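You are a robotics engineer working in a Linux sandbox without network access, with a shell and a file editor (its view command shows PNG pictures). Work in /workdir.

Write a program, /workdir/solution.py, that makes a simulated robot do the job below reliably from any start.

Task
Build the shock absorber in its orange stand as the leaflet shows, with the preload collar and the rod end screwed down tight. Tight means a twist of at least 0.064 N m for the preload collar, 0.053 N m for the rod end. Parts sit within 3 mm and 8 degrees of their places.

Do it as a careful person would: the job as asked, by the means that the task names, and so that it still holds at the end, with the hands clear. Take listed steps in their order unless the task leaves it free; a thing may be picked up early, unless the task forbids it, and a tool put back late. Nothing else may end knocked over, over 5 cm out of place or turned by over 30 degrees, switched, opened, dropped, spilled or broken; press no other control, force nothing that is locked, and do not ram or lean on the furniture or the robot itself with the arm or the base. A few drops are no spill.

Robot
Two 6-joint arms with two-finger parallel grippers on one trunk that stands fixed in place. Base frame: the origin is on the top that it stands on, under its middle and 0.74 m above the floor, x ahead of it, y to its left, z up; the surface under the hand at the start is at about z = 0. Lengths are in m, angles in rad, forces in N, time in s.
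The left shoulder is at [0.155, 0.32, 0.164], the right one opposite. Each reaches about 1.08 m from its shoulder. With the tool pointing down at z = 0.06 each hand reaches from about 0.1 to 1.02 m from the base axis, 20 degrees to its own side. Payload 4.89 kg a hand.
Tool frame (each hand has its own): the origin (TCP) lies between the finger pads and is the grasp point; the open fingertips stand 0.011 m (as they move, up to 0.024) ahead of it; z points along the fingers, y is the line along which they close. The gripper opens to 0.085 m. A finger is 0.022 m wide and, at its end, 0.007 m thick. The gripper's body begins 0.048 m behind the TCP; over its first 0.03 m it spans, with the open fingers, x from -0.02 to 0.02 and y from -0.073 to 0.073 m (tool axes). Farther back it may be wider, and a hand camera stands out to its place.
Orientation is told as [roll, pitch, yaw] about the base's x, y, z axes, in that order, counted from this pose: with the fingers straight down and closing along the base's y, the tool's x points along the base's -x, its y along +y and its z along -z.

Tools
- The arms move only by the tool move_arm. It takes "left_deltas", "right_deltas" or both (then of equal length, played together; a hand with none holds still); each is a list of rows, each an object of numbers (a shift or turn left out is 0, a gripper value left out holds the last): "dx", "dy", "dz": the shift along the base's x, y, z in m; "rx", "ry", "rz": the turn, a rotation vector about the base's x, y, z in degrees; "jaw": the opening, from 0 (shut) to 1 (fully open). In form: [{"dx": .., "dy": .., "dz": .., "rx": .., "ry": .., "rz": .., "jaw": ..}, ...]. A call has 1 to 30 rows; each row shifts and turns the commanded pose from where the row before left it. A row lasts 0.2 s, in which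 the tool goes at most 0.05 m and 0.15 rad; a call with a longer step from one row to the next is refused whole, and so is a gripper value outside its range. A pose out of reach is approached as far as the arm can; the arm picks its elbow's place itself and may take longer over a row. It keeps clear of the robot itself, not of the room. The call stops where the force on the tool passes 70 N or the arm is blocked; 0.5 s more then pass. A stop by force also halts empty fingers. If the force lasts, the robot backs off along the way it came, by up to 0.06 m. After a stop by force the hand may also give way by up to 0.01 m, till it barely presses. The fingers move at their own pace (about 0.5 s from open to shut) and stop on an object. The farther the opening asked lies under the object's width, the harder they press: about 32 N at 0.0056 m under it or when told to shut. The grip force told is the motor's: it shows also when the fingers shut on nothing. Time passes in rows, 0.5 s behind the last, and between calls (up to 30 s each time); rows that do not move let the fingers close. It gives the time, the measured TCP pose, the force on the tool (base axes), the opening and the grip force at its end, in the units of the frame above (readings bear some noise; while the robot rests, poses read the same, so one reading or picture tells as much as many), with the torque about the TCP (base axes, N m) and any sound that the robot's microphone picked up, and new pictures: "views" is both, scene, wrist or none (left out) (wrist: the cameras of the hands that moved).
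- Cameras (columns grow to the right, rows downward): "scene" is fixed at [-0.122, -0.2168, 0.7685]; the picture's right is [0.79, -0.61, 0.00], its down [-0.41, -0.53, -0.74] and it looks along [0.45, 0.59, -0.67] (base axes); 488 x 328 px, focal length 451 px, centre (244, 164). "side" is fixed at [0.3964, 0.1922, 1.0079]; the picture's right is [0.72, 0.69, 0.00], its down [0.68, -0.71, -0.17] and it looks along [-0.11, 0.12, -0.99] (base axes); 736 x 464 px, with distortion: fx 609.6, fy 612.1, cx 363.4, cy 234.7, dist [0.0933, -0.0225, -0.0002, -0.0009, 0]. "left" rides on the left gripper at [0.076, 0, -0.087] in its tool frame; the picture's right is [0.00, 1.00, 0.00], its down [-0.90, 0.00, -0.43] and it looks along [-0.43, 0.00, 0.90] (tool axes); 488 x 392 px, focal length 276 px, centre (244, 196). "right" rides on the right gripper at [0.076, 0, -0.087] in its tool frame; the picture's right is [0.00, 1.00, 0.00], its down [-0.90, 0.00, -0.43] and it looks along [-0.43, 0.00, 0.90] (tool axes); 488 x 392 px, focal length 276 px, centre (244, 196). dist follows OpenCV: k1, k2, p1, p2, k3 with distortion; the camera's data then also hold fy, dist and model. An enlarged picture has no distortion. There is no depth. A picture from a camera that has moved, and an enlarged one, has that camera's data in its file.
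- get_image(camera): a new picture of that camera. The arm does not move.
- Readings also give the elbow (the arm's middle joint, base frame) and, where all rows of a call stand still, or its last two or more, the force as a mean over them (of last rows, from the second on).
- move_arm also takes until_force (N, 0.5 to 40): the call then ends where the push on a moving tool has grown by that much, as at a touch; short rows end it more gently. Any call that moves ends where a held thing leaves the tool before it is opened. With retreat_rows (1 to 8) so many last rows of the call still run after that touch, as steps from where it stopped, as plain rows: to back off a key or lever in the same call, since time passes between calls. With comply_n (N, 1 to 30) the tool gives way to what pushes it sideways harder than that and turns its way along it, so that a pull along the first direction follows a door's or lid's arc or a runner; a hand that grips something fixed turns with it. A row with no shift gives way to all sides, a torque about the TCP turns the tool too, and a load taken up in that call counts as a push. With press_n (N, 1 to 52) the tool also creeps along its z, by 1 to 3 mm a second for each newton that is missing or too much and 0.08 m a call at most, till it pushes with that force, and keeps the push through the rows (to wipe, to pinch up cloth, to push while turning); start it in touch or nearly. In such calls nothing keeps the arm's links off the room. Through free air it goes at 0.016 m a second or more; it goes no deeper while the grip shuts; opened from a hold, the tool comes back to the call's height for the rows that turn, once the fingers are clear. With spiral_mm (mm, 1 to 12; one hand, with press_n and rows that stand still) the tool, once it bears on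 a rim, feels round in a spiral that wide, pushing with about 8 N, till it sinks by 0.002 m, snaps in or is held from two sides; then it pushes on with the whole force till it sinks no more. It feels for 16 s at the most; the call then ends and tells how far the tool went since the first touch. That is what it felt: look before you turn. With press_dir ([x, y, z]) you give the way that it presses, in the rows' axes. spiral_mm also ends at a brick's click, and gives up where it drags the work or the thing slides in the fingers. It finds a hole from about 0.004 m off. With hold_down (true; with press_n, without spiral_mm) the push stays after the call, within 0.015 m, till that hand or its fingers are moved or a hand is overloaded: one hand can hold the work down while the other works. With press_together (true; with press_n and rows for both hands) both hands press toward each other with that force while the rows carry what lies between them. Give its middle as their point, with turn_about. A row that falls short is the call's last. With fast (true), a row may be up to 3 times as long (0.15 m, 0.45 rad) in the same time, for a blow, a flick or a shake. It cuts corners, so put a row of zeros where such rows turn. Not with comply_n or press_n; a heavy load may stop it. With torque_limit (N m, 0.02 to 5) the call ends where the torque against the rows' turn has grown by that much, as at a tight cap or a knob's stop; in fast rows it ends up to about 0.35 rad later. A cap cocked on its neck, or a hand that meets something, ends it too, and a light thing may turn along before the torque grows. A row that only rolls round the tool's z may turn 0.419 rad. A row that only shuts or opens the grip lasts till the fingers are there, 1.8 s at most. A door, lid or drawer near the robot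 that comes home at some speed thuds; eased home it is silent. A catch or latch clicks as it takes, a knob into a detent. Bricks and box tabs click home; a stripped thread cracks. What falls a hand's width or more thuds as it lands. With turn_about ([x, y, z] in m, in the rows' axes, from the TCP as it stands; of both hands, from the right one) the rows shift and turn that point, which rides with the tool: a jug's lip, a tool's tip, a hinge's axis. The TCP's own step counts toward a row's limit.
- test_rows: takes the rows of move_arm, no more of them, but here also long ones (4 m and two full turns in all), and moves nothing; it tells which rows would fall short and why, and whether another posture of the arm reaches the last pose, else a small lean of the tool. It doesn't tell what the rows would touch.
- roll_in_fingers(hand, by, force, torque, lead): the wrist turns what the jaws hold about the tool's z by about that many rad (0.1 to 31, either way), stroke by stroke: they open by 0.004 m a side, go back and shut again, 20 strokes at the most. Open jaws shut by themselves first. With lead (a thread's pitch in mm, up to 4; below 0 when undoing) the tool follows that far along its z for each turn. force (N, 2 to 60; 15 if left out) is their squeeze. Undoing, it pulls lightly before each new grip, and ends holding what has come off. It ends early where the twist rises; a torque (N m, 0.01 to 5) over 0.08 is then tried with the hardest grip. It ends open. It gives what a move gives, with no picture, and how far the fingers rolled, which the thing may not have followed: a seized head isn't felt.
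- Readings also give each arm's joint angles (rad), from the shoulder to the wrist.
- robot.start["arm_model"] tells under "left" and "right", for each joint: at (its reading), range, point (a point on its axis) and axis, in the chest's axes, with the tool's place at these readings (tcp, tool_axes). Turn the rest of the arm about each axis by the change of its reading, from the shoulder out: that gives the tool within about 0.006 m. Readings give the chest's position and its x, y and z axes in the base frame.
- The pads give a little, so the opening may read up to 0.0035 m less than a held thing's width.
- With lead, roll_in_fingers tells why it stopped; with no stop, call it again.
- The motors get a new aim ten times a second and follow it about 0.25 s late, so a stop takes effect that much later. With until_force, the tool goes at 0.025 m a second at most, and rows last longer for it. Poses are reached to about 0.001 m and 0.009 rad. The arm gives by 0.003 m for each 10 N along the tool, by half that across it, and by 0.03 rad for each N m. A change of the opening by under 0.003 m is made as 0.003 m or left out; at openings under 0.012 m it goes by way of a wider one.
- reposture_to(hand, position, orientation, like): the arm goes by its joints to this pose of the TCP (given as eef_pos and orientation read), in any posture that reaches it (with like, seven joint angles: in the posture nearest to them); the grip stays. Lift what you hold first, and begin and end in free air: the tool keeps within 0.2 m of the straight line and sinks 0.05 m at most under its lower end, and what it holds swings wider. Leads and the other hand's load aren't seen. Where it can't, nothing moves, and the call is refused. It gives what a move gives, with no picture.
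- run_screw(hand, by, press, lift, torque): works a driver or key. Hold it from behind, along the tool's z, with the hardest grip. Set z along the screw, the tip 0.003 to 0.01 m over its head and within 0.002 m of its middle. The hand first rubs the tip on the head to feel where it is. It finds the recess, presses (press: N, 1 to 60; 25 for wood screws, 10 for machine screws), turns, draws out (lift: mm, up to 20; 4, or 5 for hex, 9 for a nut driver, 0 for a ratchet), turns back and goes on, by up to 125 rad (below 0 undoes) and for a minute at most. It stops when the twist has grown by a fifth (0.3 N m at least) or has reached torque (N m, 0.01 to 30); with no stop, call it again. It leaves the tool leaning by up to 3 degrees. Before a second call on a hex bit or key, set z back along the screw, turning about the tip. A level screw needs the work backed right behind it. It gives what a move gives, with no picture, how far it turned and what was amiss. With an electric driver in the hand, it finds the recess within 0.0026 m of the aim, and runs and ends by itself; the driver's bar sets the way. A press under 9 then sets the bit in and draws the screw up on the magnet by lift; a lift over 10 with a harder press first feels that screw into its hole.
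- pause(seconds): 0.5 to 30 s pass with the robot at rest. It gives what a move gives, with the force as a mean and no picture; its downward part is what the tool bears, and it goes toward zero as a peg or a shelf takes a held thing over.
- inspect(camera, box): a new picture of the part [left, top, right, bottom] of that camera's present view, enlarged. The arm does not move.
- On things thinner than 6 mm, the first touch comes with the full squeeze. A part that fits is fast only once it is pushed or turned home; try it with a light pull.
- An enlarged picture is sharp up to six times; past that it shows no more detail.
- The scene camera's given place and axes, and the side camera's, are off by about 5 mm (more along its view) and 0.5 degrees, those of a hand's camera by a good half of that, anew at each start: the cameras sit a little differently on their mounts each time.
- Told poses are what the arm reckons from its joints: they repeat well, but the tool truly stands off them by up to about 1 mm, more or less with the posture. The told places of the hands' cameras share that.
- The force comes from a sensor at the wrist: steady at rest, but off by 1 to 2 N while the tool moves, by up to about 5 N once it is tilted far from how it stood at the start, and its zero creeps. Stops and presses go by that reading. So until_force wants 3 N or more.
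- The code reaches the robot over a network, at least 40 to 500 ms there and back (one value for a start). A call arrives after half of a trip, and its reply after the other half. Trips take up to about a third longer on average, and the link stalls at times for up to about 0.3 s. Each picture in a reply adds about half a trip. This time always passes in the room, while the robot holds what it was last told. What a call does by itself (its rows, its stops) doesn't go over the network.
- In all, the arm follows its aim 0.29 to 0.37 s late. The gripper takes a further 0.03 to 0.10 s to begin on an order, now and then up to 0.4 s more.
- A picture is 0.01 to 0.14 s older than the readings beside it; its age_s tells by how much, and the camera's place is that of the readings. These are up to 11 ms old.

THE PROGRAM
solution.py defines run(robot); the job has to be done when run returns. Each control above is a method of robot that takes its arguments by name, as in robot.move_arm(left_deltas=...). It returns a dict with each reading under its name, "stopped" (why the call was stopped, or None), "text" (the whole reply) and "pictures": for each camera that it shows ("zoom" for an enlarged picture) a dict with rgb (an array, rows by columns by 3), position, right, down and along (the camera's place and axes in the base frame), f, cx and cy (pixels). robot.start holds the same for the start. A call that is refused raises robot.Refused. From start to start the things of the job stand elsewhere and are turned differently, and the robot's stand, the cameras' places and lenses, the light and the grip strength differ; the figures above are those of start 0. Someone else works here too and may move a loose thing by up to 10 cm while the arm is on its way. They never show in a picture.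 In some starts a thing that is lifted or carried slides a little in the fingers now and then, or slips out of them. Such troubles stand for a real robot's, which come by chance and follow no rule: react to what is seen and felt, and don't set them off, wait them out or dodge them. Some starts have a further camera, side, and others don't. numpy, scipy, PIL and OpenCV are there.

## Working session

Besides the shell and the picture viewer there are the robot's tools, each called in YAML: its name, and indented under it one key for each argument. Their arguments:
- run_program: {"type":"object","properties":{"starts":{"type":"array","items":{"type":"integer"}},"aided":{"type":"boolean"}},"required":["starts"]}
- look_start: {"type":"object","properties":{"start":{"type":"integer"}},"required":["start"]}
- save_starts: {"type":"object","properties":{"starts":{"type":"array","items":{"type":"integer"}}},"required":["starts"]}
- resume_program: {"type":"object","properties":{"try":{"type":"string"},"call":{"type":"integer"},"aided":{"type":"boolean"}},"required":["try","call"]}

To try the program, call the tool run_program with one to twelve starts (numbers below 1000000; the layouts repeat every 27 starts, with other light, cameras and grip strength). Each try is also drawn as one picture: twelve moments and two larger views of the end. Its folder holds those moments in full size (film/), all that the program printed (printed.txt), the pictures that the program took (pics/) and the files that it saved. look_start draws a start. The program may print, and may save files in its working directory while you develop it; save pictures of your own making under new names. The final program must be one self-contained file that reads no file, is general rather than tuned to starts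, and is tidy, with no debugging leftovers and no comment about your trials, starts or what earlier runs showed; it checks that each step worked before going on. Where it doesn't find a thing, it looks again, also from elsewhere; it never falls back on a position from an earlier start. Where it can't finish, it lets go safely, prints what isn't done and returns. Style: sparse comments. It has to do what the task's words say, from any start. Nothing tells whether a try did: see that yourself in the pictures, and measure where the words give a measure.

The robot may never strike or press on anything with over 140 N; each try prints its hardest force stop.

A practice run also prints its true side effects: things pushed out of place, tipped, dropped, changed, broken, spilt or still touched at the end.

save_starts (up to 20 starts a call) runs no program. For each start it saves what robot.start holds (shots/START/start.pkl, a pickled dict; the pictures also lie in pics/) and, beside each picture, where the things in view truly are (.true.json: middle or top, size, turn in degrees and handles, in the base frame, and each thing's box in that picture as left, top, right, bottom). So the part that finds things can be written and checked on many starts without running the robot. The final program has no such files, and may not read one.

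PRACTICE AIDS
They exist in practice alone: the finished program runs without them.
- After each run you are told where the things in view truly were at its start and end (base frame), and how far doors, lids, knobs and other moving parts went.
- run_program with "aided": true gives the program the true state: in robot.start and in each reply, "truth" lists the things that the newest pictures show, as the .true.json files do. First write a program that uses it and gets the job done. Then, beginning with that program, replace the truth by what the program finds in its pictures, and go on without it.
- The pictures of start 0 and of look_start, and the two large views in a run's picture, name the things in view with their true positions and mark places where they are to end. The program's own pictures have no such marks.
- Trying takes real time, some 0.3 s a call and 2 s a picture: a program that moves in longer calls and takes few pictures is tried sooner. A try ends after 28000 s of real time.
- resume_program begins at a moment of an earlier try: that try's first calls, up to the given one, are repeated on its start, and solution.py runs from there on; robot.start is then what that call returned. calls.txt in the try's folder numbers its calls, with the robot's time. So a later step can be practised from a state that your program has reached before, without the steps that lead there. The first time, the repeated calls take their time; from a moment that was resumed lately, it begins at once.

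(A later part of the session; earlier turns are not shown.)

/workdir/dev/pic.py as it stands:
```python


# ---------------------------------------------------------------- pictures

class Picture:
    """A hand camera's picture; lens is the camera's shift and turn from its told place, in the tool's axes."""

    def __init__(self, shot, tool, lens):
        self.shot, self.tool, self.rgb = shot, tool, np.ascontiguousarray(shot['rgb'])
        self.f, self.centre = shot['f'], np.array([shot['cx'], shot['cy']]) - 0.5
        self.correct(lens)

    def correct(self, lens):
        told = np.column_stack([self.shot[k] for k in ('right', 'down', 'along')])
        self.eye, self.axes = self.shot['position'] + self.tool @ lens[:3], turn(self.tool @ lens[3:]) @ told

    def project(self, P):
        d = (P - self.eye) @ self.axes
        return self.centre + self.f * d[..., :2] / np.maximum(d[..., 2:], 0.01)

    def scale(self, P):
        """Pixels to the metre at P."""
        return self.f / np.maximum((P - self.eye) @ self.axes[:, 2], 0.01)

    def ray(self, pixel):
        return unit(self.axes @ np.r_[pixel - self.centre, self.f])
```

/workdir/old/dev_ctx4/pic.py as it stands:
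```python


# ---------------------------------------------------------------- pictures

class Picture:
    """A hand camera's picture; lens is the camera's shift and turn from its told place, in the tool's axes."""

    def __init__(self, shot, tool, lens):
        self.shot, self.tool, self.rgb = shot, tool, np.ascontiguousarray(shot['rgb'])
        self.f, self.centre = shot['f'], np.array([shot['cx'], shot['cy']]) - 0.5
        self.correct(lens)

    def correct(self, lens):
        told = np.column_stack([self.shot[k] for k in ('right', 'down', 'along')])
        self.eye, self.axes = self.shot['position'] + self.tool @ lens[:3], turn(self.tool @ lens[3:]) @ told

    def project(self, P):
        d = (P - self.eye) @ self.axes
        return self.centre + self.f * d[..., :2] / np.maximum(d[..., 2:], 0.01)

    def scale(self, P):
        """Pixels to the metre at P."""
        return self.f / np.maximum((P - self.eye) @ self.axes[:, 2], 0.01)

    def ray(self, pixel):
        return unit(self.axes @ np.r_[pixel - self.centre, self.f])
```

```bash
cd /workdir && ls && cat mk.sh && wc -l dev/*.py && cat dev/core.py
```

```text
__pycache__
dev
dv.py
feas.py
last.sh
lay.py
m.png
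m2.png
mk.sh
mont.py
off.py
off2.py
old
pics
runs
shots
solution.py
start0
summ.py
summ.txt
t1.py
t2.py
t3.py
t4.py
t5.py
t6.py
t7.py
t8.py
#!/bin/bash
cd /workdir/dev; cat core.py pic.py chart.py shape.py arm.py job.py hook.py "$@" > ../solution.py; python3 -m py_compile ../solution.py; python3 -m pyflakes ../solution.py 2>/dev/null
   120 dev/arm.py
    60 dev/c1.py
   104 dev/chart.py
   309 dev/core.py
    23 dev/e1.py
    20 dev/e10.py
    26 dev/e11.py
    17 dev/e12.py
    11 dev/e13.py
    37 dev/e14.py
    39 dev/e15.py
    42 dev/e16.py
    42 dev/e17.py
    13 dev/e18.py
     8 dev/e19.py
    28 dev/e2.py
    28 dev/e20.py
     7 dev/e21.py
    22 dev/e3.py
    25 dev/e4.py
    32 dev/e5.py
    11 dev/e6.py
    20 dev/e7.py
     7 dev/e8.py
    20 dev/e9.py
    42 dev/hook.py
   735 dev/job.py
   128 dev/kin0.py
    27 dev/meas.py
    26 dev/pic.py
   251 dev/shape.py
    26 dev/tri.py
    75 dev/xarm.py
    72 dev/xw.py
  2453 total
"""Builds the shock absorber in its stand with one working arm and its hand camera."""
from collections import namedtuple
from itertools import chain, islice, permutations, product

import cv2
import numpy as np
from scipy import ndimage, optimize
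from scipy.spatial.transform import Rotation

UP = np.array([0.0, 0.0, 1.0])
TOOL_DOWN = np.diag([-1.0, 1.0, -1.0])
SIGN = {'left': 1.0, 'right': -1.0}
JOINTS = [0, 1, 3, 4, 5, 6]
Q_LOW = np.array([-2.93, -1.62, 0.22, -1.1, 0.22, -2.93])
Q_HIGH = np.array([2.93, 1.9, 2.8, 4.7, 2.92, 2.93])
Q_PARK = np.array([1.57, -0.65, 1.6, 0.95, 1.571, 0.0])
Q_WEIGHT = np.array([1.0, 1.0, 0.8, 0.4, 0.4, 0.2])
MAX_JAW = 0.085
RANDOM = np.random.default_rng(0)
rad = np.radians


class Trouble(Exception):
    """A step did not work."""


class Lost(Trouble):
    """A part is nowhere to be seen."""


def unit(v):
    return v / np.linalg.norm(v, axis=-1, keepdims=True)


def level(angle):
    return np.array([np.cos(angle), np.sin(angle), 0.0])


def wrap(angle):
    return (angle + np.pi) % (2 * np.pi) - np.pi


def turn(rotvec):
    return Rotation.from_rotvec(rotvec).as_matrix()


def rotvec(R):
    return Rotation.from_matrix(R).as_rotvec()


def tool_axes(heading, tilt):
    """Fingers down, then tilted to point along the heading; a positive tilt raises the camera."""
    h = level(heading)
    x, z = np.cos(tilt) * h + np.sin(tilt) * UP, np.sin(tilt) * h - np.cos(tilt) * UP
    return np.column_stack([x, np.cross(z, x), z])


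# ---------------------------------------------------------------- kinematics

def shoulder(side):
    return np.array([0.06, SIGN[side] * 0.42, 0.164])


def links(side, Q):
    """Joint places and axes for an array of postures."""
    s, q = SIGN[side], np.atleast_2d(Q).T[..., None]
    zero = 0 * q[0]
    out = np.hstack([np.cos(q[0]), -s * np.sin(q[0]), zero])
    inward = np.hstack([-np.sin(q[0]), -s * np.cos(q[0]), zero])

    def lean(a):
        return np.sin(a) * out + np.cos(a) * UP

    upper, fore, pitch = lean(q[1]), lean(q[1] + q[2]), q[1] + q[2] - q[3]
    elbow = shoulder(side) + 0.425 * upper
    wrist = elbow + 0.392 * fore
    neck = lean(pitch + np.pi / 2)
    z = -lean(pitch) * np.sin(q[4]) + inward * np.cos(q[4])
    x = -np.cos(q[5]) * neck + s * np.sin(q[5]) * np.cross(z, neck)
    return dict(out=out, inward=inward, upper=upper, fore=fore, elbow=elbow, wrist=wrist, neck=neck,
                tcp=wrist + 0.134 * inward + 0.1 * neck + 0.242 * z, R=np.stack([x, np.cross(z, x), z], -1))


def forward(side, q):
    k = links(side, q)
    return k['tcp'][0], k['R'][0]


def inverse(side, p, R):
    """The elbow-up posture for a tool pose, or None."""
    s, z = SIGN[side], R[:, 2]
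    w = p - 0.242 * z - shoulder(side)
    reach = np.hypot(w[0], w[1])
    if reach < 0.165:
        return None
    a = np.arctan2(w[1], w[0]) + s * np.arcsin(0.134 / reach)
    out, inward = level(a), level(a - s * np.pi / 2)
    pitch = np.arctan2(-z @ out, -z[2])
    neck = np.cos(pitch) * out - np.sin(pitch) * UP
    u, v = w @ out - 0.1 * np.cos(pitch), w[2] + 0.1 * np.sin(pitch)
    c = (u * u + v * v - 0.425 ** 2 - 0.392 ** 2) / (2 * 0.425 * 0.392)
    if abs(c) > 1:
        return None
    bend = np.arccos(c)
    lift = np.arctan2(u, v) - np.arctan2(0.392 * np.sin(bend), 0.425 + 0.392 * c)
    roll = np.arctan2(s * R[:, 0] @ np.cross(z, neck), -R[:, 0] @ neck)
    q = np.array([wrap(-s * a), lift, bend, lift + bend - pitch, np.arccos(z @ inward), roll])
    return q if np.all(q > Q_LOW) and np.all(q < Q_HIGH) else None


def poses_along(side, way):
    """Tool poses, a row apart, along straight joint moves through the postures."""
    poses = []
    for a, b in zip(way, way[1:]):
        k = links(side, np.linspace(a, b, 41))
        shift = np.linalg.norm(np.diff(k['tcp'], axis=0), axis=1).max()
        spin = np.linalg.norm(rotvec(k['R'][1:] @ k['R'][:-1].transpose(0, 2, 1)), axis=1).max()
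        k = links(side, np.linspace(a, b, int(40 * max(shift / 0.04, spin / 0.125)) + 2)[1:])
        poses += zip(k['tcp'], k['R'])
    return poses


def effort(a, b):
    return np.abs((b - a) * Q_WEIGHT).sum()


def finger_tip(jaw):
    """How far the fingertips stand ahead of the TCP."""
    return np.sqrt(0.0575 ** 2 - (jaw / 2 - 0.0066) ** 2) - 0.0339


def hand_balls(jaw):
    """Balls (x, y, z, radius) that cover the hand, in the tool frame; the fingertips come first."""
    tip, half, balls = finger_tip(jaw), jaw / 2, []
    for s in (-1, 1):
        balls += [(x, s * (half + 0.0035), tip - z, 0.0038) for x in (-0.008, -0.003, 0.003, 0.008)
                  for z in (0.003, 0.008, 0.014)]
    for s in (-1, 1):
        balls += [(x, s * (half + 0.0068), tip - z, 0.0072) for x in (-0.0045, 0.0045)
                  for z in (0.013, 0.02, 0.027, 0.034)]
        knuckle, outer = np.array([half + 0.008, tip - 0.046]), np.array([half + 0.027, tip - 0.05])
        crank = np.array([0.054 + 0.4 * min(half, 0.026), -0.062 - 0.5 * half])
        for a, b, x in ((knuckle, np.array([0.013, -0.075]), 0.011), (outer, crank, 0.006)):
            balls += [(u, s * y, z, 0.0105) for y, z in np.linspace(a, b, 4) for u in (-x, x)]
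        balls += [(0, s * 0.02, -0.07, 0.024), (0, s * 0.035, -0.085, 0.022)]
        balls += [(-0.044, s * 0.007, z, 0.018) for z in (-0.094, -0.111)]
    balls += [(0, 0, -0.07, 0.025), (0.081, 0, -0.098, 0.02), (0.06, 0, -0.108, 0.009), (0.045, 0, -0.114, 0.009)]
    balls += [(0, 0, z, 0.044) for z in (-0.115, -0.145, -0.18)]
    return np.array(balls)


FINGERTIP_BALLS = 24
HAND_BULK = np.array([(0, 0, 0.005, 0.03), (0, 0.04, -0.02, 0.035), (0, -0.04, -0.02, 0.035), (0, 0.04, -0.07, 0.035),
                      (0, -0.04, -0.07, 0.035), (0.081, 0, -0.098, 0.022), (-0.044, 0, -0.102, 0.028),
                      (0, 0, -0.12, 0.045), (0, 0, -0.18, 0.045), (0, 0, -0.242, 0.052)])


def arm_rods(side, k):
    """The arm's links as (from, to, radius), shoulder first."""
    s, i = shoulder(side), k['inward']
    neck = k['wrist'] + 0.134 * i
    head = neck + 0.1 * k['neck']
    return [(s + 0 * i, s + 0.155 * i, 0.067), (s + 0.138 * i, k['elbow'] + 0.138 * i, 0.054),
            (k['elbow'] + 0.01 * i, k['elbow'] + 0.155 * i, 0.064),
            (k['elbow'] + 0.007 * i, k['wrist'] + 0.007 * i, 0.045), (k['wrist'] - 0.015 * i, neck, 0.047),
            (neck - 0.02 * k['neck'], head, 0.047), (head - 0.02 * k['R'][..., 2], head + 0.06 * k['R'][..., 2], 0.047)]


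def in_base(k, points):
    return k['tcp'][:, None] + np.einsum('nij,mj->nmi', k['R'], points)


# ---------------------------------------------------------------- solids, as distance functions

def rod(a, b, radius):
    a, b = np.asarray(a, float), np.asarray(b, float)
    ab = b - a

    def distance(P):
        t = np.clip(((P - a) * ab).sum(-1) / ((ab * ab).sum(-1) + 1e-12), 0, 1)
        return np.linalg.norm(P - a - t[..., None] * ab, axis=-1) - radius
    return distance


def post(at, radius, top):
    def distance(P):
        side, over = np.hypot(P[..., 0] - at[0], P[..., 1] - at[1]) - radius, P[..., 2] - top
        return np.hypot(np.maximum(side, 0), np.maximum(over, 0)) + np.minimum(np.maximum(side, over), 0)
    return distance


def block(at, yaw, half_x, half_y, top):
    axes = np.array([level(yaw), level(yaw + np.pi / 2), UP])

    def distance(P):
        d = np.abs((P - [at[0], at[1], 0]) @ axes.T) - [half_x, half_y, top]
        return np.linalg.norm(np.maximum(d, 0), axis=-1) + np.minimum(d.max(-1), 0)
    return distance


def easel(a, b):
    """A leaflet that leans back from its foot line a-b, away from the robot."""
    along = unit(b - a)
    back = np.array([along[1], -along[0], 0.0]) * np.sign(along[1])
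    face = -0.887 * back + 0.462 * UP

    def distance(P):
        d = P - (a + b) / 2
        return np.maximum.reduce([d @ face, d[..., 2] - 0.268, np.abs(d @ along) - np.linalg.norm(b - a) / 2])
    return distance


def trunk(side):
    return [post(shoulder(side), 0.066, 0.235), post(shoulder(side), 0.076, 0.03)]


MAST = [post((-0.008, 0), 0.055, 0.1), block((-0.022, 0), 0, 0.093, 0.03, 0.125),
        rod((-0.008, 0, 0.11), (-0.165, 0, 0.8), 0.024), rod((-0.17, 0, 0.8), (-0.17, 0, 0.95), 0.1)]


class Space:
    """What one hand, with a given opening and load, has to keep clear of."""

    def __init__(self, side, jaw, solids, robot_solids, load=None):
        self.side, self.solids, self.robot_solids = side, solids, robot_solids
        self.hand = hand_balls(jaw)
        if load is not None:
            self.hand = np.vstack([self.hand, load])

    def room(self, Q, close=False):
        """Distance to spare beyond the margins, for each posture; close is for slow moves that feel their way."""
        k = links(self.side, Q)
        rods, counts = arm_rods(self.side, k), (4, 9, 4, 10, 4, 4, 3)
        arm = np.concatenate([np.linspace(a, b, n, axis=1) for (a, b, _), n in zip(rods, counts)], 1)
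        arm_size = np.repeat([r for _, _, r in rods], counts)

        def gap(solids, P, size):
            return (np.minimum.reduce([s(P) for s in solids]) - size).min(1)

        P = np.concatenate([in_base(k, self.hand[:, :3]), arm], 1)
        size = np.r_[self.hand[:, 3] + (0.005 if close else 0.012), arm_size + 0.015]
        if close:
            size[:FINGERTIP_BALLS] -= 0.003
        first = FINGERTIP_BALLS if close else 0
        rooms = [gap(self.solids + self.robot_solids, P, size), (P[..., 2] - size)[:, first:].min(1)]

        bulk = in_base(k, HAND_BULK[:, :3])
        P, size = np.concatenate([bulk, arm[:, -11:]], 1), np.r_[HAND_BULK[:, 3], arm_size[-11:]] + 0.012
        own = [rod(a[:, None], b[:, None], r) for a, b, r in rods]
        rooms += [gap(trunk(self.side) + own[:2] + ([] if close else self.robot_solids), P, size),
                  gap(own[3:4], bulk[:, :-1], HAND_BULK[:-1, 3] + 0.008)]
        return np.minimum.reduce(rooms)

    def room_along(self, poses, close=False):
        """The least room over a run of tool poses; -1 where the arm cannot follow them."""
        Q = []
        for p, R in poses:
            Q.append(inverse(self.side, p, R))
            if Q[-1] is None or len(Q) > 1 and np.abs(Q[-1] - Q[-2]).max() > 1.0:
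                return -1.0
        return self.room(np.array(Q), close).min()

    def passes(self, a, b, ends):
        """Whether a straight joint move is free; right over the ends, it may be as cramped as they are."""
        Q = np.linspace(a, b, int(effort(a, b) / 0.02) + 2)
        k = links(self.side, Q)
        head = ((k['wrist'] + 0.1 * k['neck'] - shoulder(self.side)) * k['out']).sum(1)
        if np.abs(head).min() < 0.07 or head.min() * head.max() < 0:
            return False
        least = np.minimum.reduce([min(room - 0.001, 0) * (np.linalg.norm((k['tcp'] - p)[:, :2], axis=1) < 0.04)
                                   for p, room in ends])
        return all(self.room(Q[::5]) > least[::5]) and all(self.room(Q) > least)

    def path(self, a, b, tries=250):
        """Postures from a to b with straight, free joint moves between them, or None."""
        poses = [forward(self.side, q) for q in (a, b)]
        ends = [(p, room) for (p, _), room in zip(poses, self.room(np.array([a, b])))]
        if self.passes(a, b, ends):
            return [a, b]
        for height in (0.1, 0.16, 0.22, 0.3, 0.4):
            way = [inverse(self.side, np.r_[p[:2], max(p[2], height)], R) for p, R in poses]
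            way = [a] + [q for q in way if q is not None] + [b]
            if all(self.passes(u, v, ends) for u, v in zip(way, way[1:])):
                return self.shorten(way, ends)
        trees = [[[q]] for q in (a, b)]
        for tree, (p, R), height in ((t, pose, h) for t, pose in zip(trees, poses) for h in (0.05, 0.12, 0.2)):
            q = inverse(self.side, p + height * UP, R)
            if q is not None and self.passes(tree[-1][-1], q, ends):
                tree.append(tree[-1] + [q])
        for n in range(tries):
            mine, other = trees[n % 2], trees[1 - n % 2]
            aim = np.clip(a + (b - a) * RANDOM.random() + RANDOM.normal(0, 0.5, 6), Q_LOW, Q_HIGH)
            way = min(mine, key=lambda w: effort(w[-1], aim))
            aim = way[-1] + (aim - way[-1]) * min(1, RANDOM.uniform(0.2, 1.0) / effort(way[-1], aim))
            if not self.passes(way[-1], aim, ends):
                continue
            mine.append(way + [aim])
            rest = min(other, key=lambda w: effort(w[-1], aim))
            if self.passes(aim, rest[-1], ends):
                way = mine[-1] + rest[::-1]
                return self.shorten(way[::-1] if n % 2 else way, ends)
        return None

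    def shorten(self, way, ends):
        out, i = [way[0]], 0
        while i < len(way) - 1:
            i = next(j for j in range(len(way) - 1, i, -1) if j == i + 1 or self.passes(way[i], way[j], ends))
            out.append(way[i])
        return out
```

```bash
cd /workdir && cat dev/arm.py dev/hook.py
```

```text
# ---------------------------------------------------------------- arms

CAMERA_AT = np.array([0.076, 0.0, -0.087])


class Arm:
    """One arm: its latest readings, its moves and its camera."""

    def __init__(self, robot, side):
        self.robot, self.side = robot, side
        self.view, self.lens = robot.start['pictures'][side], np.zeros(6)
        self.take(robot.start)
        self.aim_p, self.aim_R, self.jaw, self.held = self.p, self.R, self.width, None
        self.mount = self.R.T @ np.column_stack([self.view[k] for k in ('right', 'down', 'along')])

    def take(self, reply):
        def read(name):
            return np.array(reply[f'{self.side}_{name}'])
        self.p, self.q = read('eef_pos'), read('joint angles')[JOINTS]
        self.R = Rotation.from_euler('xyz', read('orientation')).as_matrix() @ TOOL_DOWN
        self.force, self.moment = read('contact_force'), read('moment')
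        self.width, self.squeeze = float(read('grip_width')), float(read('grasp_force'))

    def ask(self, control, **arguments):
        try:
            return getattr(self.robot, control)(**arguments)
        except self.robot.Refused as refusal:
            raise Trouble(f'{control} was refused: {refusal}') from refusal

    def rows(self, poses):
        """The rows that lead through the poses, and the pose that they end in."""
        rows, at, axes = [], self.aim_p, self.aim_R
        for p, R in poses:
            shift, spin = np.round(p - at, 4), np.round(np.degrees(rotvec(R @ axes.T)), 2)
            rows.append(dict(zip(('dx', 'dy', 'dz', 'rx', 'ry', 'rz'), map(float, np.r_[shift, spin]))))
            at, axes = at + shift, turn(rad(spin)) @ axes
        return rows, at, axes

    def can_follow(self, poses):
        """Whether the robot itself takes this run of poses."""
        rows = self.rows(poses[::-(len(poses) // 30 + 1)][::-1])[0]
        text = self.ask('test_rows', **{self.side + '_deltas': rows})['text']
        log('ORACLE', text[:200]) if 'fall short' in text else None
        return 'fall short' not in text

    def play(self, poses, jaw=None, **options):
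        """Moves through the poses, setting the jaw in the first row; True if a touch or twist ended the move."""
        for first in range(0, len(poses), 30):
            rows, p, R = self.rows(poses[first:first + 30])
            if jaw is not None:
                self.jaw, rows[0]['jaw'] = jaw, float(np.clip(jaw / MAX_JAW, 0, 1))
            reply = self.ask('move_arm', **{self.side + '_deltas': rows}, **options)
            self.take(reply)
            why = reply['stopped'] or 'out of reach' in reply['text'] and 'out of reach'
            self.aim_p, self.aim_R = (self.p, self.R) if why else (p, R)
            if why and 'left the tool' in why:
                self.held = None
                raise Trouble('it slipped out of the fingers')
            if reply['stopped'] and options:
                return True
            if why:
                raise Trouble(f'the {self.side} arm was stopped: {why}')
        return False

    def reposture(self, q):
        p, R = forward(self.side, q)
        self.take(self.ask('reposture_to', hand=self.side, position=p.tolist(), like=np.insert(q, 2, 0).tolist(),
                           orientation=Rotation.from_matrix(R @ TOOL_DOWN).as_euler('xyz').tolist()))
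        self.aim_p, self.aim_R = self.p, self.R

    def weigh(self):
        """The downward pull on the resting hand."""
        self.take(self.ask('pause', seconds=1))
        return -self.force[2]

    def grip(self, jaw):
        self.play([(self.aim_p, self.aim_R)], jaw)

    def grips(self, width, under=0.0045):
        """Whether the fingers press on something about that wide."""
        return max(width - under, 0.003) < self.width < width + 0.003 and self.squeeze > 2

    def line(self, p, R=None, step=0.02, still=0, **options):
        R = self.aim_R if R is None else R
        spin = rotvec(R @ self.aim_R.T)
        n = int(max(np.linalg.norm(p - self.aim_p) / step, np.linalg.norm(spin) / 0.12)) + 1
        poses = [(self.aim_p + (p - self.aim_p) * t, turn(spin * t) @ self.aim_R) for t in np.arange(1, n + 1) / n]
        return self.play(poses + poses[-1:] * still, **options)

    def settle(self, p, R):
        """Goes there, then makes up for what the arm fell short."""
        self.line(p, R, still=2)
        self.line(2 * p - self.p, still=1)

    def lower(self, depth, force=4):
        """Goes straight down; True if it touched something on the way."""
        return self.line(self.aim_p - depth * UP, step=0.002, until_force=force)

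    def rise_to(self, height, step=0.02):
        if height > self.aim_p[2]:
            self.line(np.r_[self.aim_p[:2], height], step=step)

    def look(self, target=None, span=None):
        """The whole view, or one enlarged to show span metres round the target."""
        if target is None:
            return Picture(self.ask('get_image', camera=self.side)['pictures'][self.side], self.R, self.lens)
        axes = dict(zip(('right', 'down', 'along'), (self.R @ self.mount).T))
        whole = Picture({**self.view, **axes, 'position': self.p + self.R @ CAMERA_AT}, self.R, self.lens)
        size = np.array(whole.rgb.shape[1::-1], float)
        half = size / 2 * np.clip(span * whole.scale(target) / size[1], 1 / 6, 1)
        middle = np.clip(whole.project(target), half, size - half)
        box = [float(x) for x in np.r_[middle - half, middle + half]]
        return Picture(self.ask('inspect', camera=self.side, box=box)['pictures']['zoom'], self.R, self.lens)

    def solids(self, q):
        k = links(self.side, q)
        hand = rod(k['tcp'][0], k['tcp'][0] - 0.2 * k['R'][0][:, 2], 0.09)
        return trunk(self.side) + [rod(a[0], b[0], r) for a, b, r in arm_rods(self.side, k)] + [hand]


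import pickle,time,traceback
np.set_printoptions(precision=4, suppress=True, linewidth=200)
class Rec:
    def __init__(s,robot): s.r=robot; s.start=robot.start; s.Refused=robot.Refused; s.truth={}; s.n=0; s.note(robot.start)
    def note(s,r):
        s.t=r.get('t',getattr(s,'t',0)); s.last=r
        for t in r.get('truth') or []:
            n=t['name']
            if n=='leaflet' and abs(t['yaw']+90)<.1 and t['centre'][0] in(0.619,0.569) and t['centre'][1]<-0.3: n='leaflet2'
            s.truth[n]=dict(t,n=s.n)
        for w in ('crack','thud','click'):
            if w in r.get('text',''): log('SOUND',[l for l in r['text'].splitlines() if w in l])
        if r.get('stopped') and 'as was asked' not in r['stopped']: log('STOP',r['stopped'][:150])
        return r
    def __getattr__(s,k):
        def f(**kw):
            s.n+=1; return s.note(getattr(s.r,k)(**kw))
        return f
DATA=[]; REC=None; LOG=None
def show(a):
    if isinstance(a,Pose):
        s='<%s %s ax %s m %.2f'%(a.shape.name,(a.middle*1000).round(1),a.axis.round(2),a.match)
        if a.shape is STAND: s+=' yaw %.1f'%np.degrees(bearing(a.R[:,0]))
        t=REC.truth.get('shock body' if a.shape in (STAND,CAP,ROD_TIP) else a.shape.name)
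        if t: s+=' err %s tilt %s%s'%(((a.middle-t['centre'])*1000).round(1)[:3 if a.shape in PARTS else 2],t['tilt'],'' if t['n']>=REC.n-1 else ' OLD')
        return s+'>'
    return '' if isinstance(a,Picture) else str(a)
def log(tag,*a):
    print('%3d %5.0f'%(REC.n,REC.t),tag,*map(show,a),file=LOG,flush=True)
    for p in a:
        if isinstance(p,Picture):
            DATA.append(dict(tag=tag,n=REC.n,shot=p.shot,R=p.tool,eye=p.eye,axes=p.axes,truth=dict(REC.truth),poses=[(x.shape.name,x.p,x.R,x.match) for x in a if isinstance(x,Pose)]))
real_run=run
def run(robot):
    global REC,LOG
    LOG=open('log.txt','w'); REC=Rec.__new__(Rec); REC.__init__(robot)
    try: (globals().get('experiment') or real_run)(REC)
    except Exception: traceback.print_exc(); print(traceback.format_exc()[-900:])
    pickle.dump(DATA,open('data.pkl','wb'))
    print('calls',REC.n,'t',REC.t,'cpu %.0f'%time.process_time())
```

```bash
cd /workdir && sed -n 1,420p dev/job.py
```

```text
# ---------------------------------------------------------------- the table

def barrier(x, top):
    """Everything ahead of x, up to a height."""
    return block((x + 1, 0), 0, 1, 3, top)


def bearing(v):
    return np.arctan2(v[1], v[0])


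def apart(a, b):
    return np.linalg.norm((a - b)[:2])


class Table:
    """What is known of the table: the stand, the fixed things, and all that lies about."""

    def __init__(self):
        self.stand, self.stack_top = None, 0.092
        self.fixed, self.screens = [barrier(0.3, 0.27), barrier(0.7, 3)], []
        self.patches, self.spots = [], {shape: [] for shape in PARTS}

    def plate(self, top=PLATE_TOP):
        return block(self.stand.p, bearing(self.stand.R[:, 0]), 0.03, 0.042, top)

    def stack(self):
        if self.stand is None:
            return []
        at = self.stand.p
        return [block(at, bearing(self.stand.R[:, 0]), 0.02, 0.02, 0.037), post(at, 0.015, self.stack_top),
                post(at, 0.003, 0.137)]

    def update(self, chart):
        """Replaces what was known by what the chart shows."""
        def unseen(things):
            return [t for t in things if not chart.shows(t[1][None])[0]]

        self.patches = unseen(self.patches)
        for colour in ('red', 'orange', 'yellow', 'green', 'blue'):
            for middle, yaw, length, width in chart.patches(colour):
                if self.plate()(middle) > 0.004 and chart.shows(middle[None])[0]:
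                    top = 0.047 if colour == 'blue' else 0.02
                    self.patches.append((block(middle, yaw, length / 2, width / 2, top), middle, top))
        for shape, old in self.spots.items():
            self.spots[shape] = unseen(old) + chart.spots(shape.colour, max(shape.width, shape.height / 1.5) / 2)

    def candidates(self, shape, without=()):
        """The likeliest places of a part first."""
        def promise(spot):
            return spot[0] / (1 + (apart(spot[1], self.stand.p) / 0.4) ** 6)

        places = []
        for _, at in sorted(self.spots[shape], key=promise, reverse=True):
            if all(apart(at, other) > 0.02 for other in places + list(without)):
                places.append(at)
        return places

    def loose(self, but, low=True):
        """Solids for the loose things, but for the one at a place; with low False, the tall ones alone."""
        things = [(solid, at) for solid, at, top in self.patches if low or top > 0.03]
        for shape, count in ((COUPLER, 1), (SEAT, 2), (ROD_END, 1)):
            if low and shape in self.spots:
                things += [(post(at, 0.016, 0.014), at) for at in self.candidates(shape)[:count]]
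        return [solid for solid, at in things if but is None or apart(at, but) > 0.024]

    def obstacles(self, but, low=True):
        """What a hand has to keep clear of on the table; fingertips may come down on the plate."""
        return [self.plate(0.003)] + self.stack() + self.loose(but, low)


# ---------------------------------------------------------------- the job

TILT = rad(38.6)  # at this tilt the camera stands straight over what the fingers hold
SIGHT = rad(12.8)
HEADINGS = rad(np.arange(-180, 180, 10))
HOVER = 0.075
FAIR_MATCH, WEAK_MATCH = 0.42, 0.3

# offset moves the fingers ahead and up from their usual place; end is the tilt for setting the part down again,
# or None if it goes on the stack.
Grasp = namedtuple('Grasp', 'arm heading tilt offset end')


def view_poses(side, target, distance, leans, headings):
    """Tool poses that see the target clear of the fingers, leaning from straight down by so many degrees."""
    away = bearing(target - shoulder(side))
    for lean in rad(leans):
        for way in rad([0, 45, -45, 90, -90, 135, -135, 180] if lean else [0]):
            for heading in headings:
                R = turn(lean * level(away + way - np.pi / 2)) @ tool_axes(heading, SIGHT)
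                yield target - R @ (CAMERA_AT + distance * np.array([-np.sin(SIGHT), 0, np.cos(SIGHT)])), R


def fingers_at(point, heading, tilt, width):
    """The tool pose that brings the low end of the pads to a point."""
    R, share = tool_axes(heading, tilt), np.clip(tilt / TILT, -1, 1)
    rise = 0.011 * (1 - abs(share)) * abs(np.sin(tilt))
    return point + rise * UP - R @ [-0.011 * share, 0, finger_tip(width)], R


def grasp_pose(part, heading, tilt, offset=(0, 0)):
    point = part.p + part.shape.hold * part.axis
    point[2] = max(part.foot() + 0.001, point[2] - 0.008, 0.001)
    return fingers_at(point + offset[0] * level(heading) + offset[1] * UP, heading, tilt, part.shape.width)


def lies(part):
    return abs(part.axis[2]) < 0.7


def stands(part):
    return not lies(part) and (part.axis[2] > 0 or part.shape.either_way)


class Builder:
    def __init__(self, robot):
        self.arms = {side: Arm(robot, side) for side in SIGN}
        self.table = Table()
        self.worker = self.active = None
        self.rod = np.zeros(3)
        self.tried = []
        self.carried = False

    # moving about

    def other(self, arm):
        return self.arms['left' if arm.side == 'right' else 'right']

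    def space(self, arm, solids, jaw=None, load=None):
        other = self.other(arm)
        robot = other.solids(Q_PARK if other is self.active else other.q) + MAST
        ball = load and [[*load.middle, np.hypot(load.shape.width, load.shape.height) / 2]]
        return Space(arm.side, arm.jaw if jaw is None else jaw, self.table.fixed + solids, robot, ball)

    def airspace(self, arm, jaw):
        """The space above all loose things."""
        return self.space(arm, self.table.stack() + [barrier(-1, 0.047)], jaw, arm.held)

    def park(self, arm):
        if effort(arm.q, Q_PARK) < 0.05:
            return
        space = self.airspace(arm, arm.jaw)
        way = space.path(arm.q, Q_PARK, 100)
        room = space.room(np.linspace(arm.q, Q_PARK, 100))
        if way and arm.can_follow(poses_along(arm.side, way)):
            arm.play(poses_along(arm.side, way))
        elif room.min() > min(room[0], 0) - 0.02:
            log('REPOSTURE', arm.side, room[::10])
            arm.reposture(Q_PARK)

    def go(self, arm, poses, jaw=None, nearest=True, dip=0.0):
        """Takes the hand to one of the poses, from which it can go down by dip; False if there is no way to any."""
        if self.active is not arm:
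            self.active = arm
            self.park(self.other(arm))
        jaw = arm.jaw if jaw is None else jaw
        there, on_the_way = self.airspace(arm, jaw), self.airspace(arm, min(jaw, arm.jaw))
        goals = [(q, pose) for pose in poses for q in [inverse(arm.side, *pose)] if q is not None]
        if nearest:
            goals.sort(key=lambda goal: effort(arm.q, goal[0]))
        for q, (p, R) in islice((goal for goal in goals if len(goals) == 1 or there.room(goal[0])[0] > 0), 8):
            way = on_the_way.path(arm.q, q)
            log('NOPATH', p, q) if not way else None
            run = way and poses_along(arm.side, way) + [(p, R)] * 2
            if run and arm.can_follow(run + [(p - z * UP, R) for z in np.linspace(0, dip, 8 if dip else 0)]):
                arm.play(run, min(jaw, arm.jaw))
                if jaw > arm.jaw:
                    arm.grip(jaw)
                return True
        return False

    def travel(self, arm, pose, jaw=None):
        if not self.go(arm, [pose], jaw):
            raise Trouble('there is no free way for the arm')

    # looking

    def chart(self, arm, middle):
        other = self.other(arm)
        hiding = other.solids(other.q) + arm.solids(arm.q)[:6] + MAST + self.table.stack()
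        return Chart(arm.look(), arm.jaw, middle, hiding + self.table.screens)

    def find_stand(self):
        for side, y in (('right', 0.1), ('right', -0.2), ('left', 0.3), ('left', 0.0), ('right', 0.3)):
            arm, middle = self.arms[side], np.array([0.28, y, 0])
            if not self.go(arm, view_poses(side, middle, 0.55, [0, 10], rad([180, 0, 160, -160])), nearest=False):
                continue
            for at, _, length, width in self.chart(arm, middle).patches('orange'):
                if 0.04 < min(length, width) and max(length, width) < 0.11:
                    guesses = [Pose(STAND, at * [1, 1, 0], turn(yaw * UP)) for yaw in rad(np.arange(-90, 90, 10))]
                    stand = match(Edges(arm.look(at, 0.15), STAND.colour), guesses, 0.025)
                    log('stand', stand)
                    if stand.match > WEAK_MATCH:
                        return stand
        raise Trouble('the stand was not found')

    def survey(self, ahead, aside):
        """Looks the table over from four places round the stand."""
        arm, at, charts = self.worker, self.table.stand.p, []
        for x, y in ((ahead, -aside), (-0.8 * ahead, -aside), (-0.8 * ahead, aside), (ahead, aside)):
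            poses = view_poses(arm.side, at + [x, y, 0], 0.45, [0, 10, 20, 30], rad([180, 0, 160, -160]))
            if self.go(arm, poses, MAX_JAW, nearest=False):
                charts.append(self.chart(arm, at))
        return charts

    def map_table(self):
        table, at = self.table, self.table.stand.p
        table.fixed = [barrier(at[0] + 0.09, 0.27), barrier(at[0] + 0.39, 3)]
        charts = self.survey(0.11, 0.17)
        edge = np.vstack([chart.paper_edge() for chart in charts] + [at])
        foot = leaflet_foot(edge[(np.abs(edge - at - [0.2, 0, 0]) < [0.15, 0.46, 1]).all(1)])
        log('leaflet', foot)
        if not foot:
            raise Trouble('the leaflet was not found')
        sides = [block(at + [1.15, y, 0], 0, 1, 1, 0.27) for y in (-1.45, 1.45)]
        table.fixed = [easel(*foot), table.fixed[1]] + sides
        table.screens = [easel(*(end - [0.005, 0, 0] for end in foot))] + table.fixed[1:]
        for chart in charts:
            chart.hiding += table.screens
            table.update(chart)

    def over_rod(self, heading, height=0.15):
        return fingers_at(np.r_[self.rod[:2], height], heading, TILT, 0.03)

    def plan_swing(self):
        """The widest clockwise run of headings, half a turn at most, in which the hand can work low on the stand."""
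        space = self.space(self.worker, self.table.loose(None, low=False), 0.04)
        free = [space.room_along([self.over_rod(h + d, z) for d in rad([5, -5]) for z in (0.04, 0.1, 0.2)]) > 0
                for h in HEADINGS]
        count, first = max((np.cumprod(np.roll(free[::-1], i + 1)).sum(), h) for i, h in enumerate(HEADINGS))
        if count < 5:
            raise Trouble('there is no room to work round the stand')
        self.heading = first - rad(5) * (count - 1)
        self.swing = min(rad(10) * (count - 1), np.pi)
        log('swing', self.worker.side, np.degrees(self.heading), np.degrees(self.swing), count)

    def calibrate(self):
        """Finds the camera's true place, and the rod's, from views of the body's red cap from all round."""
        arm, sightings = self.worker, []
        cap = Pose(CAP, self.rod * [1, 1, 0] + CAP.seat * UP)
        slanted = list(view_poses(arm.side, cap.middle, 0.26, [35], HEADINGS[::4]))
        stops = [[self.over_rod(self.heading + share * self.swing, 0.17)] for share in (0.5, -0.5, 0)]
        stops += [[(p, R) for p, R in slanted if abs(wrap(bearing(p + R @ CAMERA_AT - cap.p) - way)) < 0.9]
                  for way in rad([70, 180, -70])]
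        for poses in stops:
            if self.go(arm, poses, MAX_JAW):
                picture = arm.look(cap.middle, 0.06)
                seen = match(Edges(picture, CAP.colour), [cap], 0.018)
                log('cap', seen, picture)
                if seen.match > FAIR_MATCH:
                    sightings.append((picture, picture.project(seen.middle)))
                    cap = seen if len(sightings) == 1 else cap
        if len(sightings) < 3:
            raise Trouble('the shock body was not seen well')

        def misses(x):
            point, off = cap.middle + x[6:] / 1000, []
            for picture, pixel in sightings:
                picture.correct(x[:6] / 1000)
                off += list((picture.project(point) - pixel) / picture.scale(point) / 0.0004)
            return np.r_[off, x / [2.5, 2.5, 2.5, 4, 4, 4, 20, 20, 0.4]]

        x = optimize.least_squares(misses, np.zeros(9), loss='soft_l1').x / 1000
        log('lens', x * 1000, misses(x * 1000)[:-9] * 0.4)
        arm.lens, self.rod = x[:6], np.r_[cap.p[:2] + x[6:8], ROD_TIP.seat]
        self.travel(arm, self.over_rod(self.heading))
        guess = Pose(STAND, self.rod * [1, 1, 0], self.table.stand.R)
        stand = match(Edges(arm.look(guess.p, 0.11), STAND.colour), [guess], 0.003)
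        self.table.stand = stand if stand.match > WEAK_MATCH else guess
        tip = match(Edges(arm.look(self.rod, 0.03), ROD_TIP.colour), [Pose(ROD_TIP, self.rod)], 0.003)
        log('stand', stand, tip)
        if tip.match > FAIR_MATCH:
            self.rod = tip.p

    def peer(self, shape, at):
        """Looks at a place from aside; gives the part and whether it rests flat on the table, or None."""
        table, round_it = self.table, at + rings((18, 8))[::6]
        for arm in (self.worker, self.other(self.worker)):
            poses = list(view_poses(arm.side, at, 0.26, [35], HEADINGS[::3]))
            clear = [(p, R) for p, R in poses if in_sight(p + R @ CAMERA_AT, round_it, table.stack() + table.screens + MAST).all()]
            if self.go(arm, clear, MAX_JAW) or self.go(arm, poses, MAX_JAW):
                table.update(self.chart(arm, table.stand.p))
                edges = Edges(arm.look(at, 0.09), shape.colour)
                part, flat = identify(edges, shape, at, table.plate())
                log('peer', part, flat, edges.picture)
                return (part, flat) if part.match > FAIR_MATCH else None
        return None

    def find(self, shape):
        for ahead, aside in ((0, 0), (0.11, 0.17), (0.06, 0.08), (0.16, 0.33)):
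            for chart in self.survey(ahead, aside) if ahead else ():
                self.table.update(chart)
            looked = []
            for _ in range(4):
                for at in self.table.candidates(shape, looked)[:1]:
                    found = self.peer(shape, at)
                    if found:
                        return found
                    looked.append(at)
        raise Lost('it was not found')

    # choosing a grasp

    def opening(self, arm, shape):
        return shape.width + (0.01 if arm is self.worker else 0.016)

    def free_grasps(self, arm, part, low, tilts, offsets=((0, 0),)):
        """The grasps that touch nothing else, the easiest first, for setting the part down as it was."""
        space = self.space(arm, self.table.obstacles(part.middle, low), self.opening(arm, part.shape))
        headings = bearing(part.axis) + np.array([0, np.pi]) if lies(part) else HEADINGS
        for tilt, offset in product(rad(tilts), offsets):
            found = []
            for heading in headings:
                p, R = grasp_pose(part, heading, tilt, offset)
                room = space.room_along([(p + z * UP, R) for z in (0, 0.012, 0.03, 0.05, HOVER)], close=True)
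                if room > 0:
                    found.append((effort(arm.q, inverse(arm.side, p, R)) - 400 * min(room, 0.004), heading))
            yield from (Grasp(arm, heading, tilt, offset, tilt) for _, heading in sorted(found))

    def useful_grasps(self, part, low=True):
        """Grasps for putting the part on the stack or, if it has fallen over, for turning it a quarter turn back."""
        if part.shape is ROD_END:
            for grasp in self.free_grasps(self.worker, part, low, [53, 50, 56, 47]):
                if part.lean(grasp.heading) < 0:
                    yield grasp._replace(end=None)
        elif stands(part):
            for grasp in self.free_grasps(self.worker, part, low, [np.degrees(TILT)]):
                yield grasp._replace(end=None)
        else:
            for arm in (self.worker, self.other(self.worker)):
                for grasp in self.free_grasps(arm, part, low, [52, 45, -36, -44, 38]):
                    if not lies(part) or part.shape.either_way or part.lean(grasp.heading) * grasp.tilt < 0:
                        yield grasp._replace(end=max(grasp.tilt - np.sign(grasp.tilt) * np.pi / 2, rad(-42)))

    def shifting_grasps(self, part, low):
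        """Grasps by either arm for moving the part into the open."""
        upright, slanted = [0, 12, -12, 25, -25], [38, 47, 56, -36, -44]
        for tilts, offsets in ((upright + slanted, [(0, 0)]), (upright, [(0.006, 0), (-0.006, 0)]),
                               (slanted + upright, [(0, 0.005)]), (upright, [(0.006, 0.005), (-0.006, 0.005)])):
            for arm in (self.worker, self.other(self.worker)):
                yield from self.free_grasps(arm, part, low, tilts, offsets)

    def untried(self, part, grasp):
        """Notes the grasp; False if one much like it has failed there before."""
        if any(apart(at, part.middle) < 0.01 and (old.arm, old.tilt, old.offset) == (grasp.arm, grasp.tilt, grasp.offset)
               and abs(wrap(old.heading - grasp.heading)) < rad(15) for at, old in self.tried):
            return False
        self.tried.append((part.middle, grasp))
        return True

    # handling

    def take(self, arm, part, p, R, loosely=False):
        """Comes down round the part and shuts the fingers on it."""
        clear = np.ptp(part.place(part.shape.points)[:, 2]) + (0.009 if loosely else 0.004)
        arm.settle(p + clear * UP, R)
        if arm.lower(clear):
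            if arm.p[2] > p[2] + (0.0065 if loosely else 0.003):
                raise Trouble('the fingers came down on something')
            arm.line(arm.p + 0.0005 * UP)
        held = part.in_tool(arm.p, arm.R)
        arm.grip(part.shape.jaw)
        log('grip', arm.width, arm.squeeze, arm.p - p)
        if not arm.grips(part.shape.width, 0.009 if loosely else 0.0045):
            raise Trouble('the fingers did not close on it')
        arm.held = held.moved(np.array([0, -held.middle[1], 0]))

    def pick(self, part, grasp):
        """Takes the part up, from right over it."""
        arm, shape, heading = grasp.arm, part.shape, grasp.heading
        edges = Edges(arm.look(part.middle, 0.03 + shape.height), shape.colour)
        seen = match(edges, [part], 0.01)
        log('hover', seen, edges.picture)
        if seen.match < WEAK_MATCH + 0.05:
            raise Trouble('it is no longer where it was seen')
        if lies(part):
            heading += wrap(bearing(seen.axis) - bearing(part.axis))
        p, R = grasp_pose(seen, heading, grasp.tilt, grasp.offset)
        arm.line(p + HOVER * UP, R)
        self.take(arm, seen, p, R, loosely=grasp.end is not None)
        arm.line(arm.aim_p + HOVER * UP)
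        self.tried = []

    def release(self, arm):
        shape, arm.held = arm.held.shape, None
        arm.grip(self.opening(arm, shape))

    def set_down(self, arm, tilt):
        """Puts the held part on an open place from which the job can go on with it."""
        table, shape, balls = self.table, arm.held.shape, hand_balls(arm.width)
        space = self.space(arm, table.obstacles(arm.p), self.opening(arm, shape))
        places = [table.stand.p + r * level(a) for r in (0.11, 0.15, 0.19, 0.23) for a in HEADINGS[::2]]
        places = [at for at in places if min(s(at) for s in space.solids + space.robot_solids) > 0.05 < apart(at, arm.p)]
        margins = np.where(np.arange(len(balls)) < FINGERTIP_BALLS, 0.001, 0.006)
        for at in sorted(places, key=lambda at: apart(at, arm.p)):
            for heading in sorted(HEADINGS[::2], key=lambda h: level(h + np.pi / 2) @ arm.R[:, 1]):
                R = tool_axes(heading, tilt)
                part = arm.held.on_tool(np.zeros(3), R)
                p = at - part.middle
                p[2] = -min(part.foot(), (balls[:, :3] @ R[2] - balls[:, 3] - margins).min())
                if space.room_along([(p + z * UP, R) for z in (0, 0.03, HOVER)], close=True) <= 0:
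                    continue
                if not any(self.useful_grasps(resting(shape, at, unit(part.axis * ([1, 1, 0] if lies(part) else UP))))):
                    if lies(part):
                        continue
                    break
                if self.go(arm, [(p + HOVER * UP, R)], dip=HOVER):
                    log('set down', at, np.degrees([heading, tilt]), part.axis, p[2] + part.foot())
                    arm.line(p + 0.014 * UP)
                    arm.lower(0.014)
                    self.release(arm)
                    table.spots[shape] = [(1.0, at)]
                    arm.line(arm.aim_p + HOVER * UP, step=0.01)
                    return
        raise Trouble('there is no open place to set it down')

    def fetch(self, shape):
```

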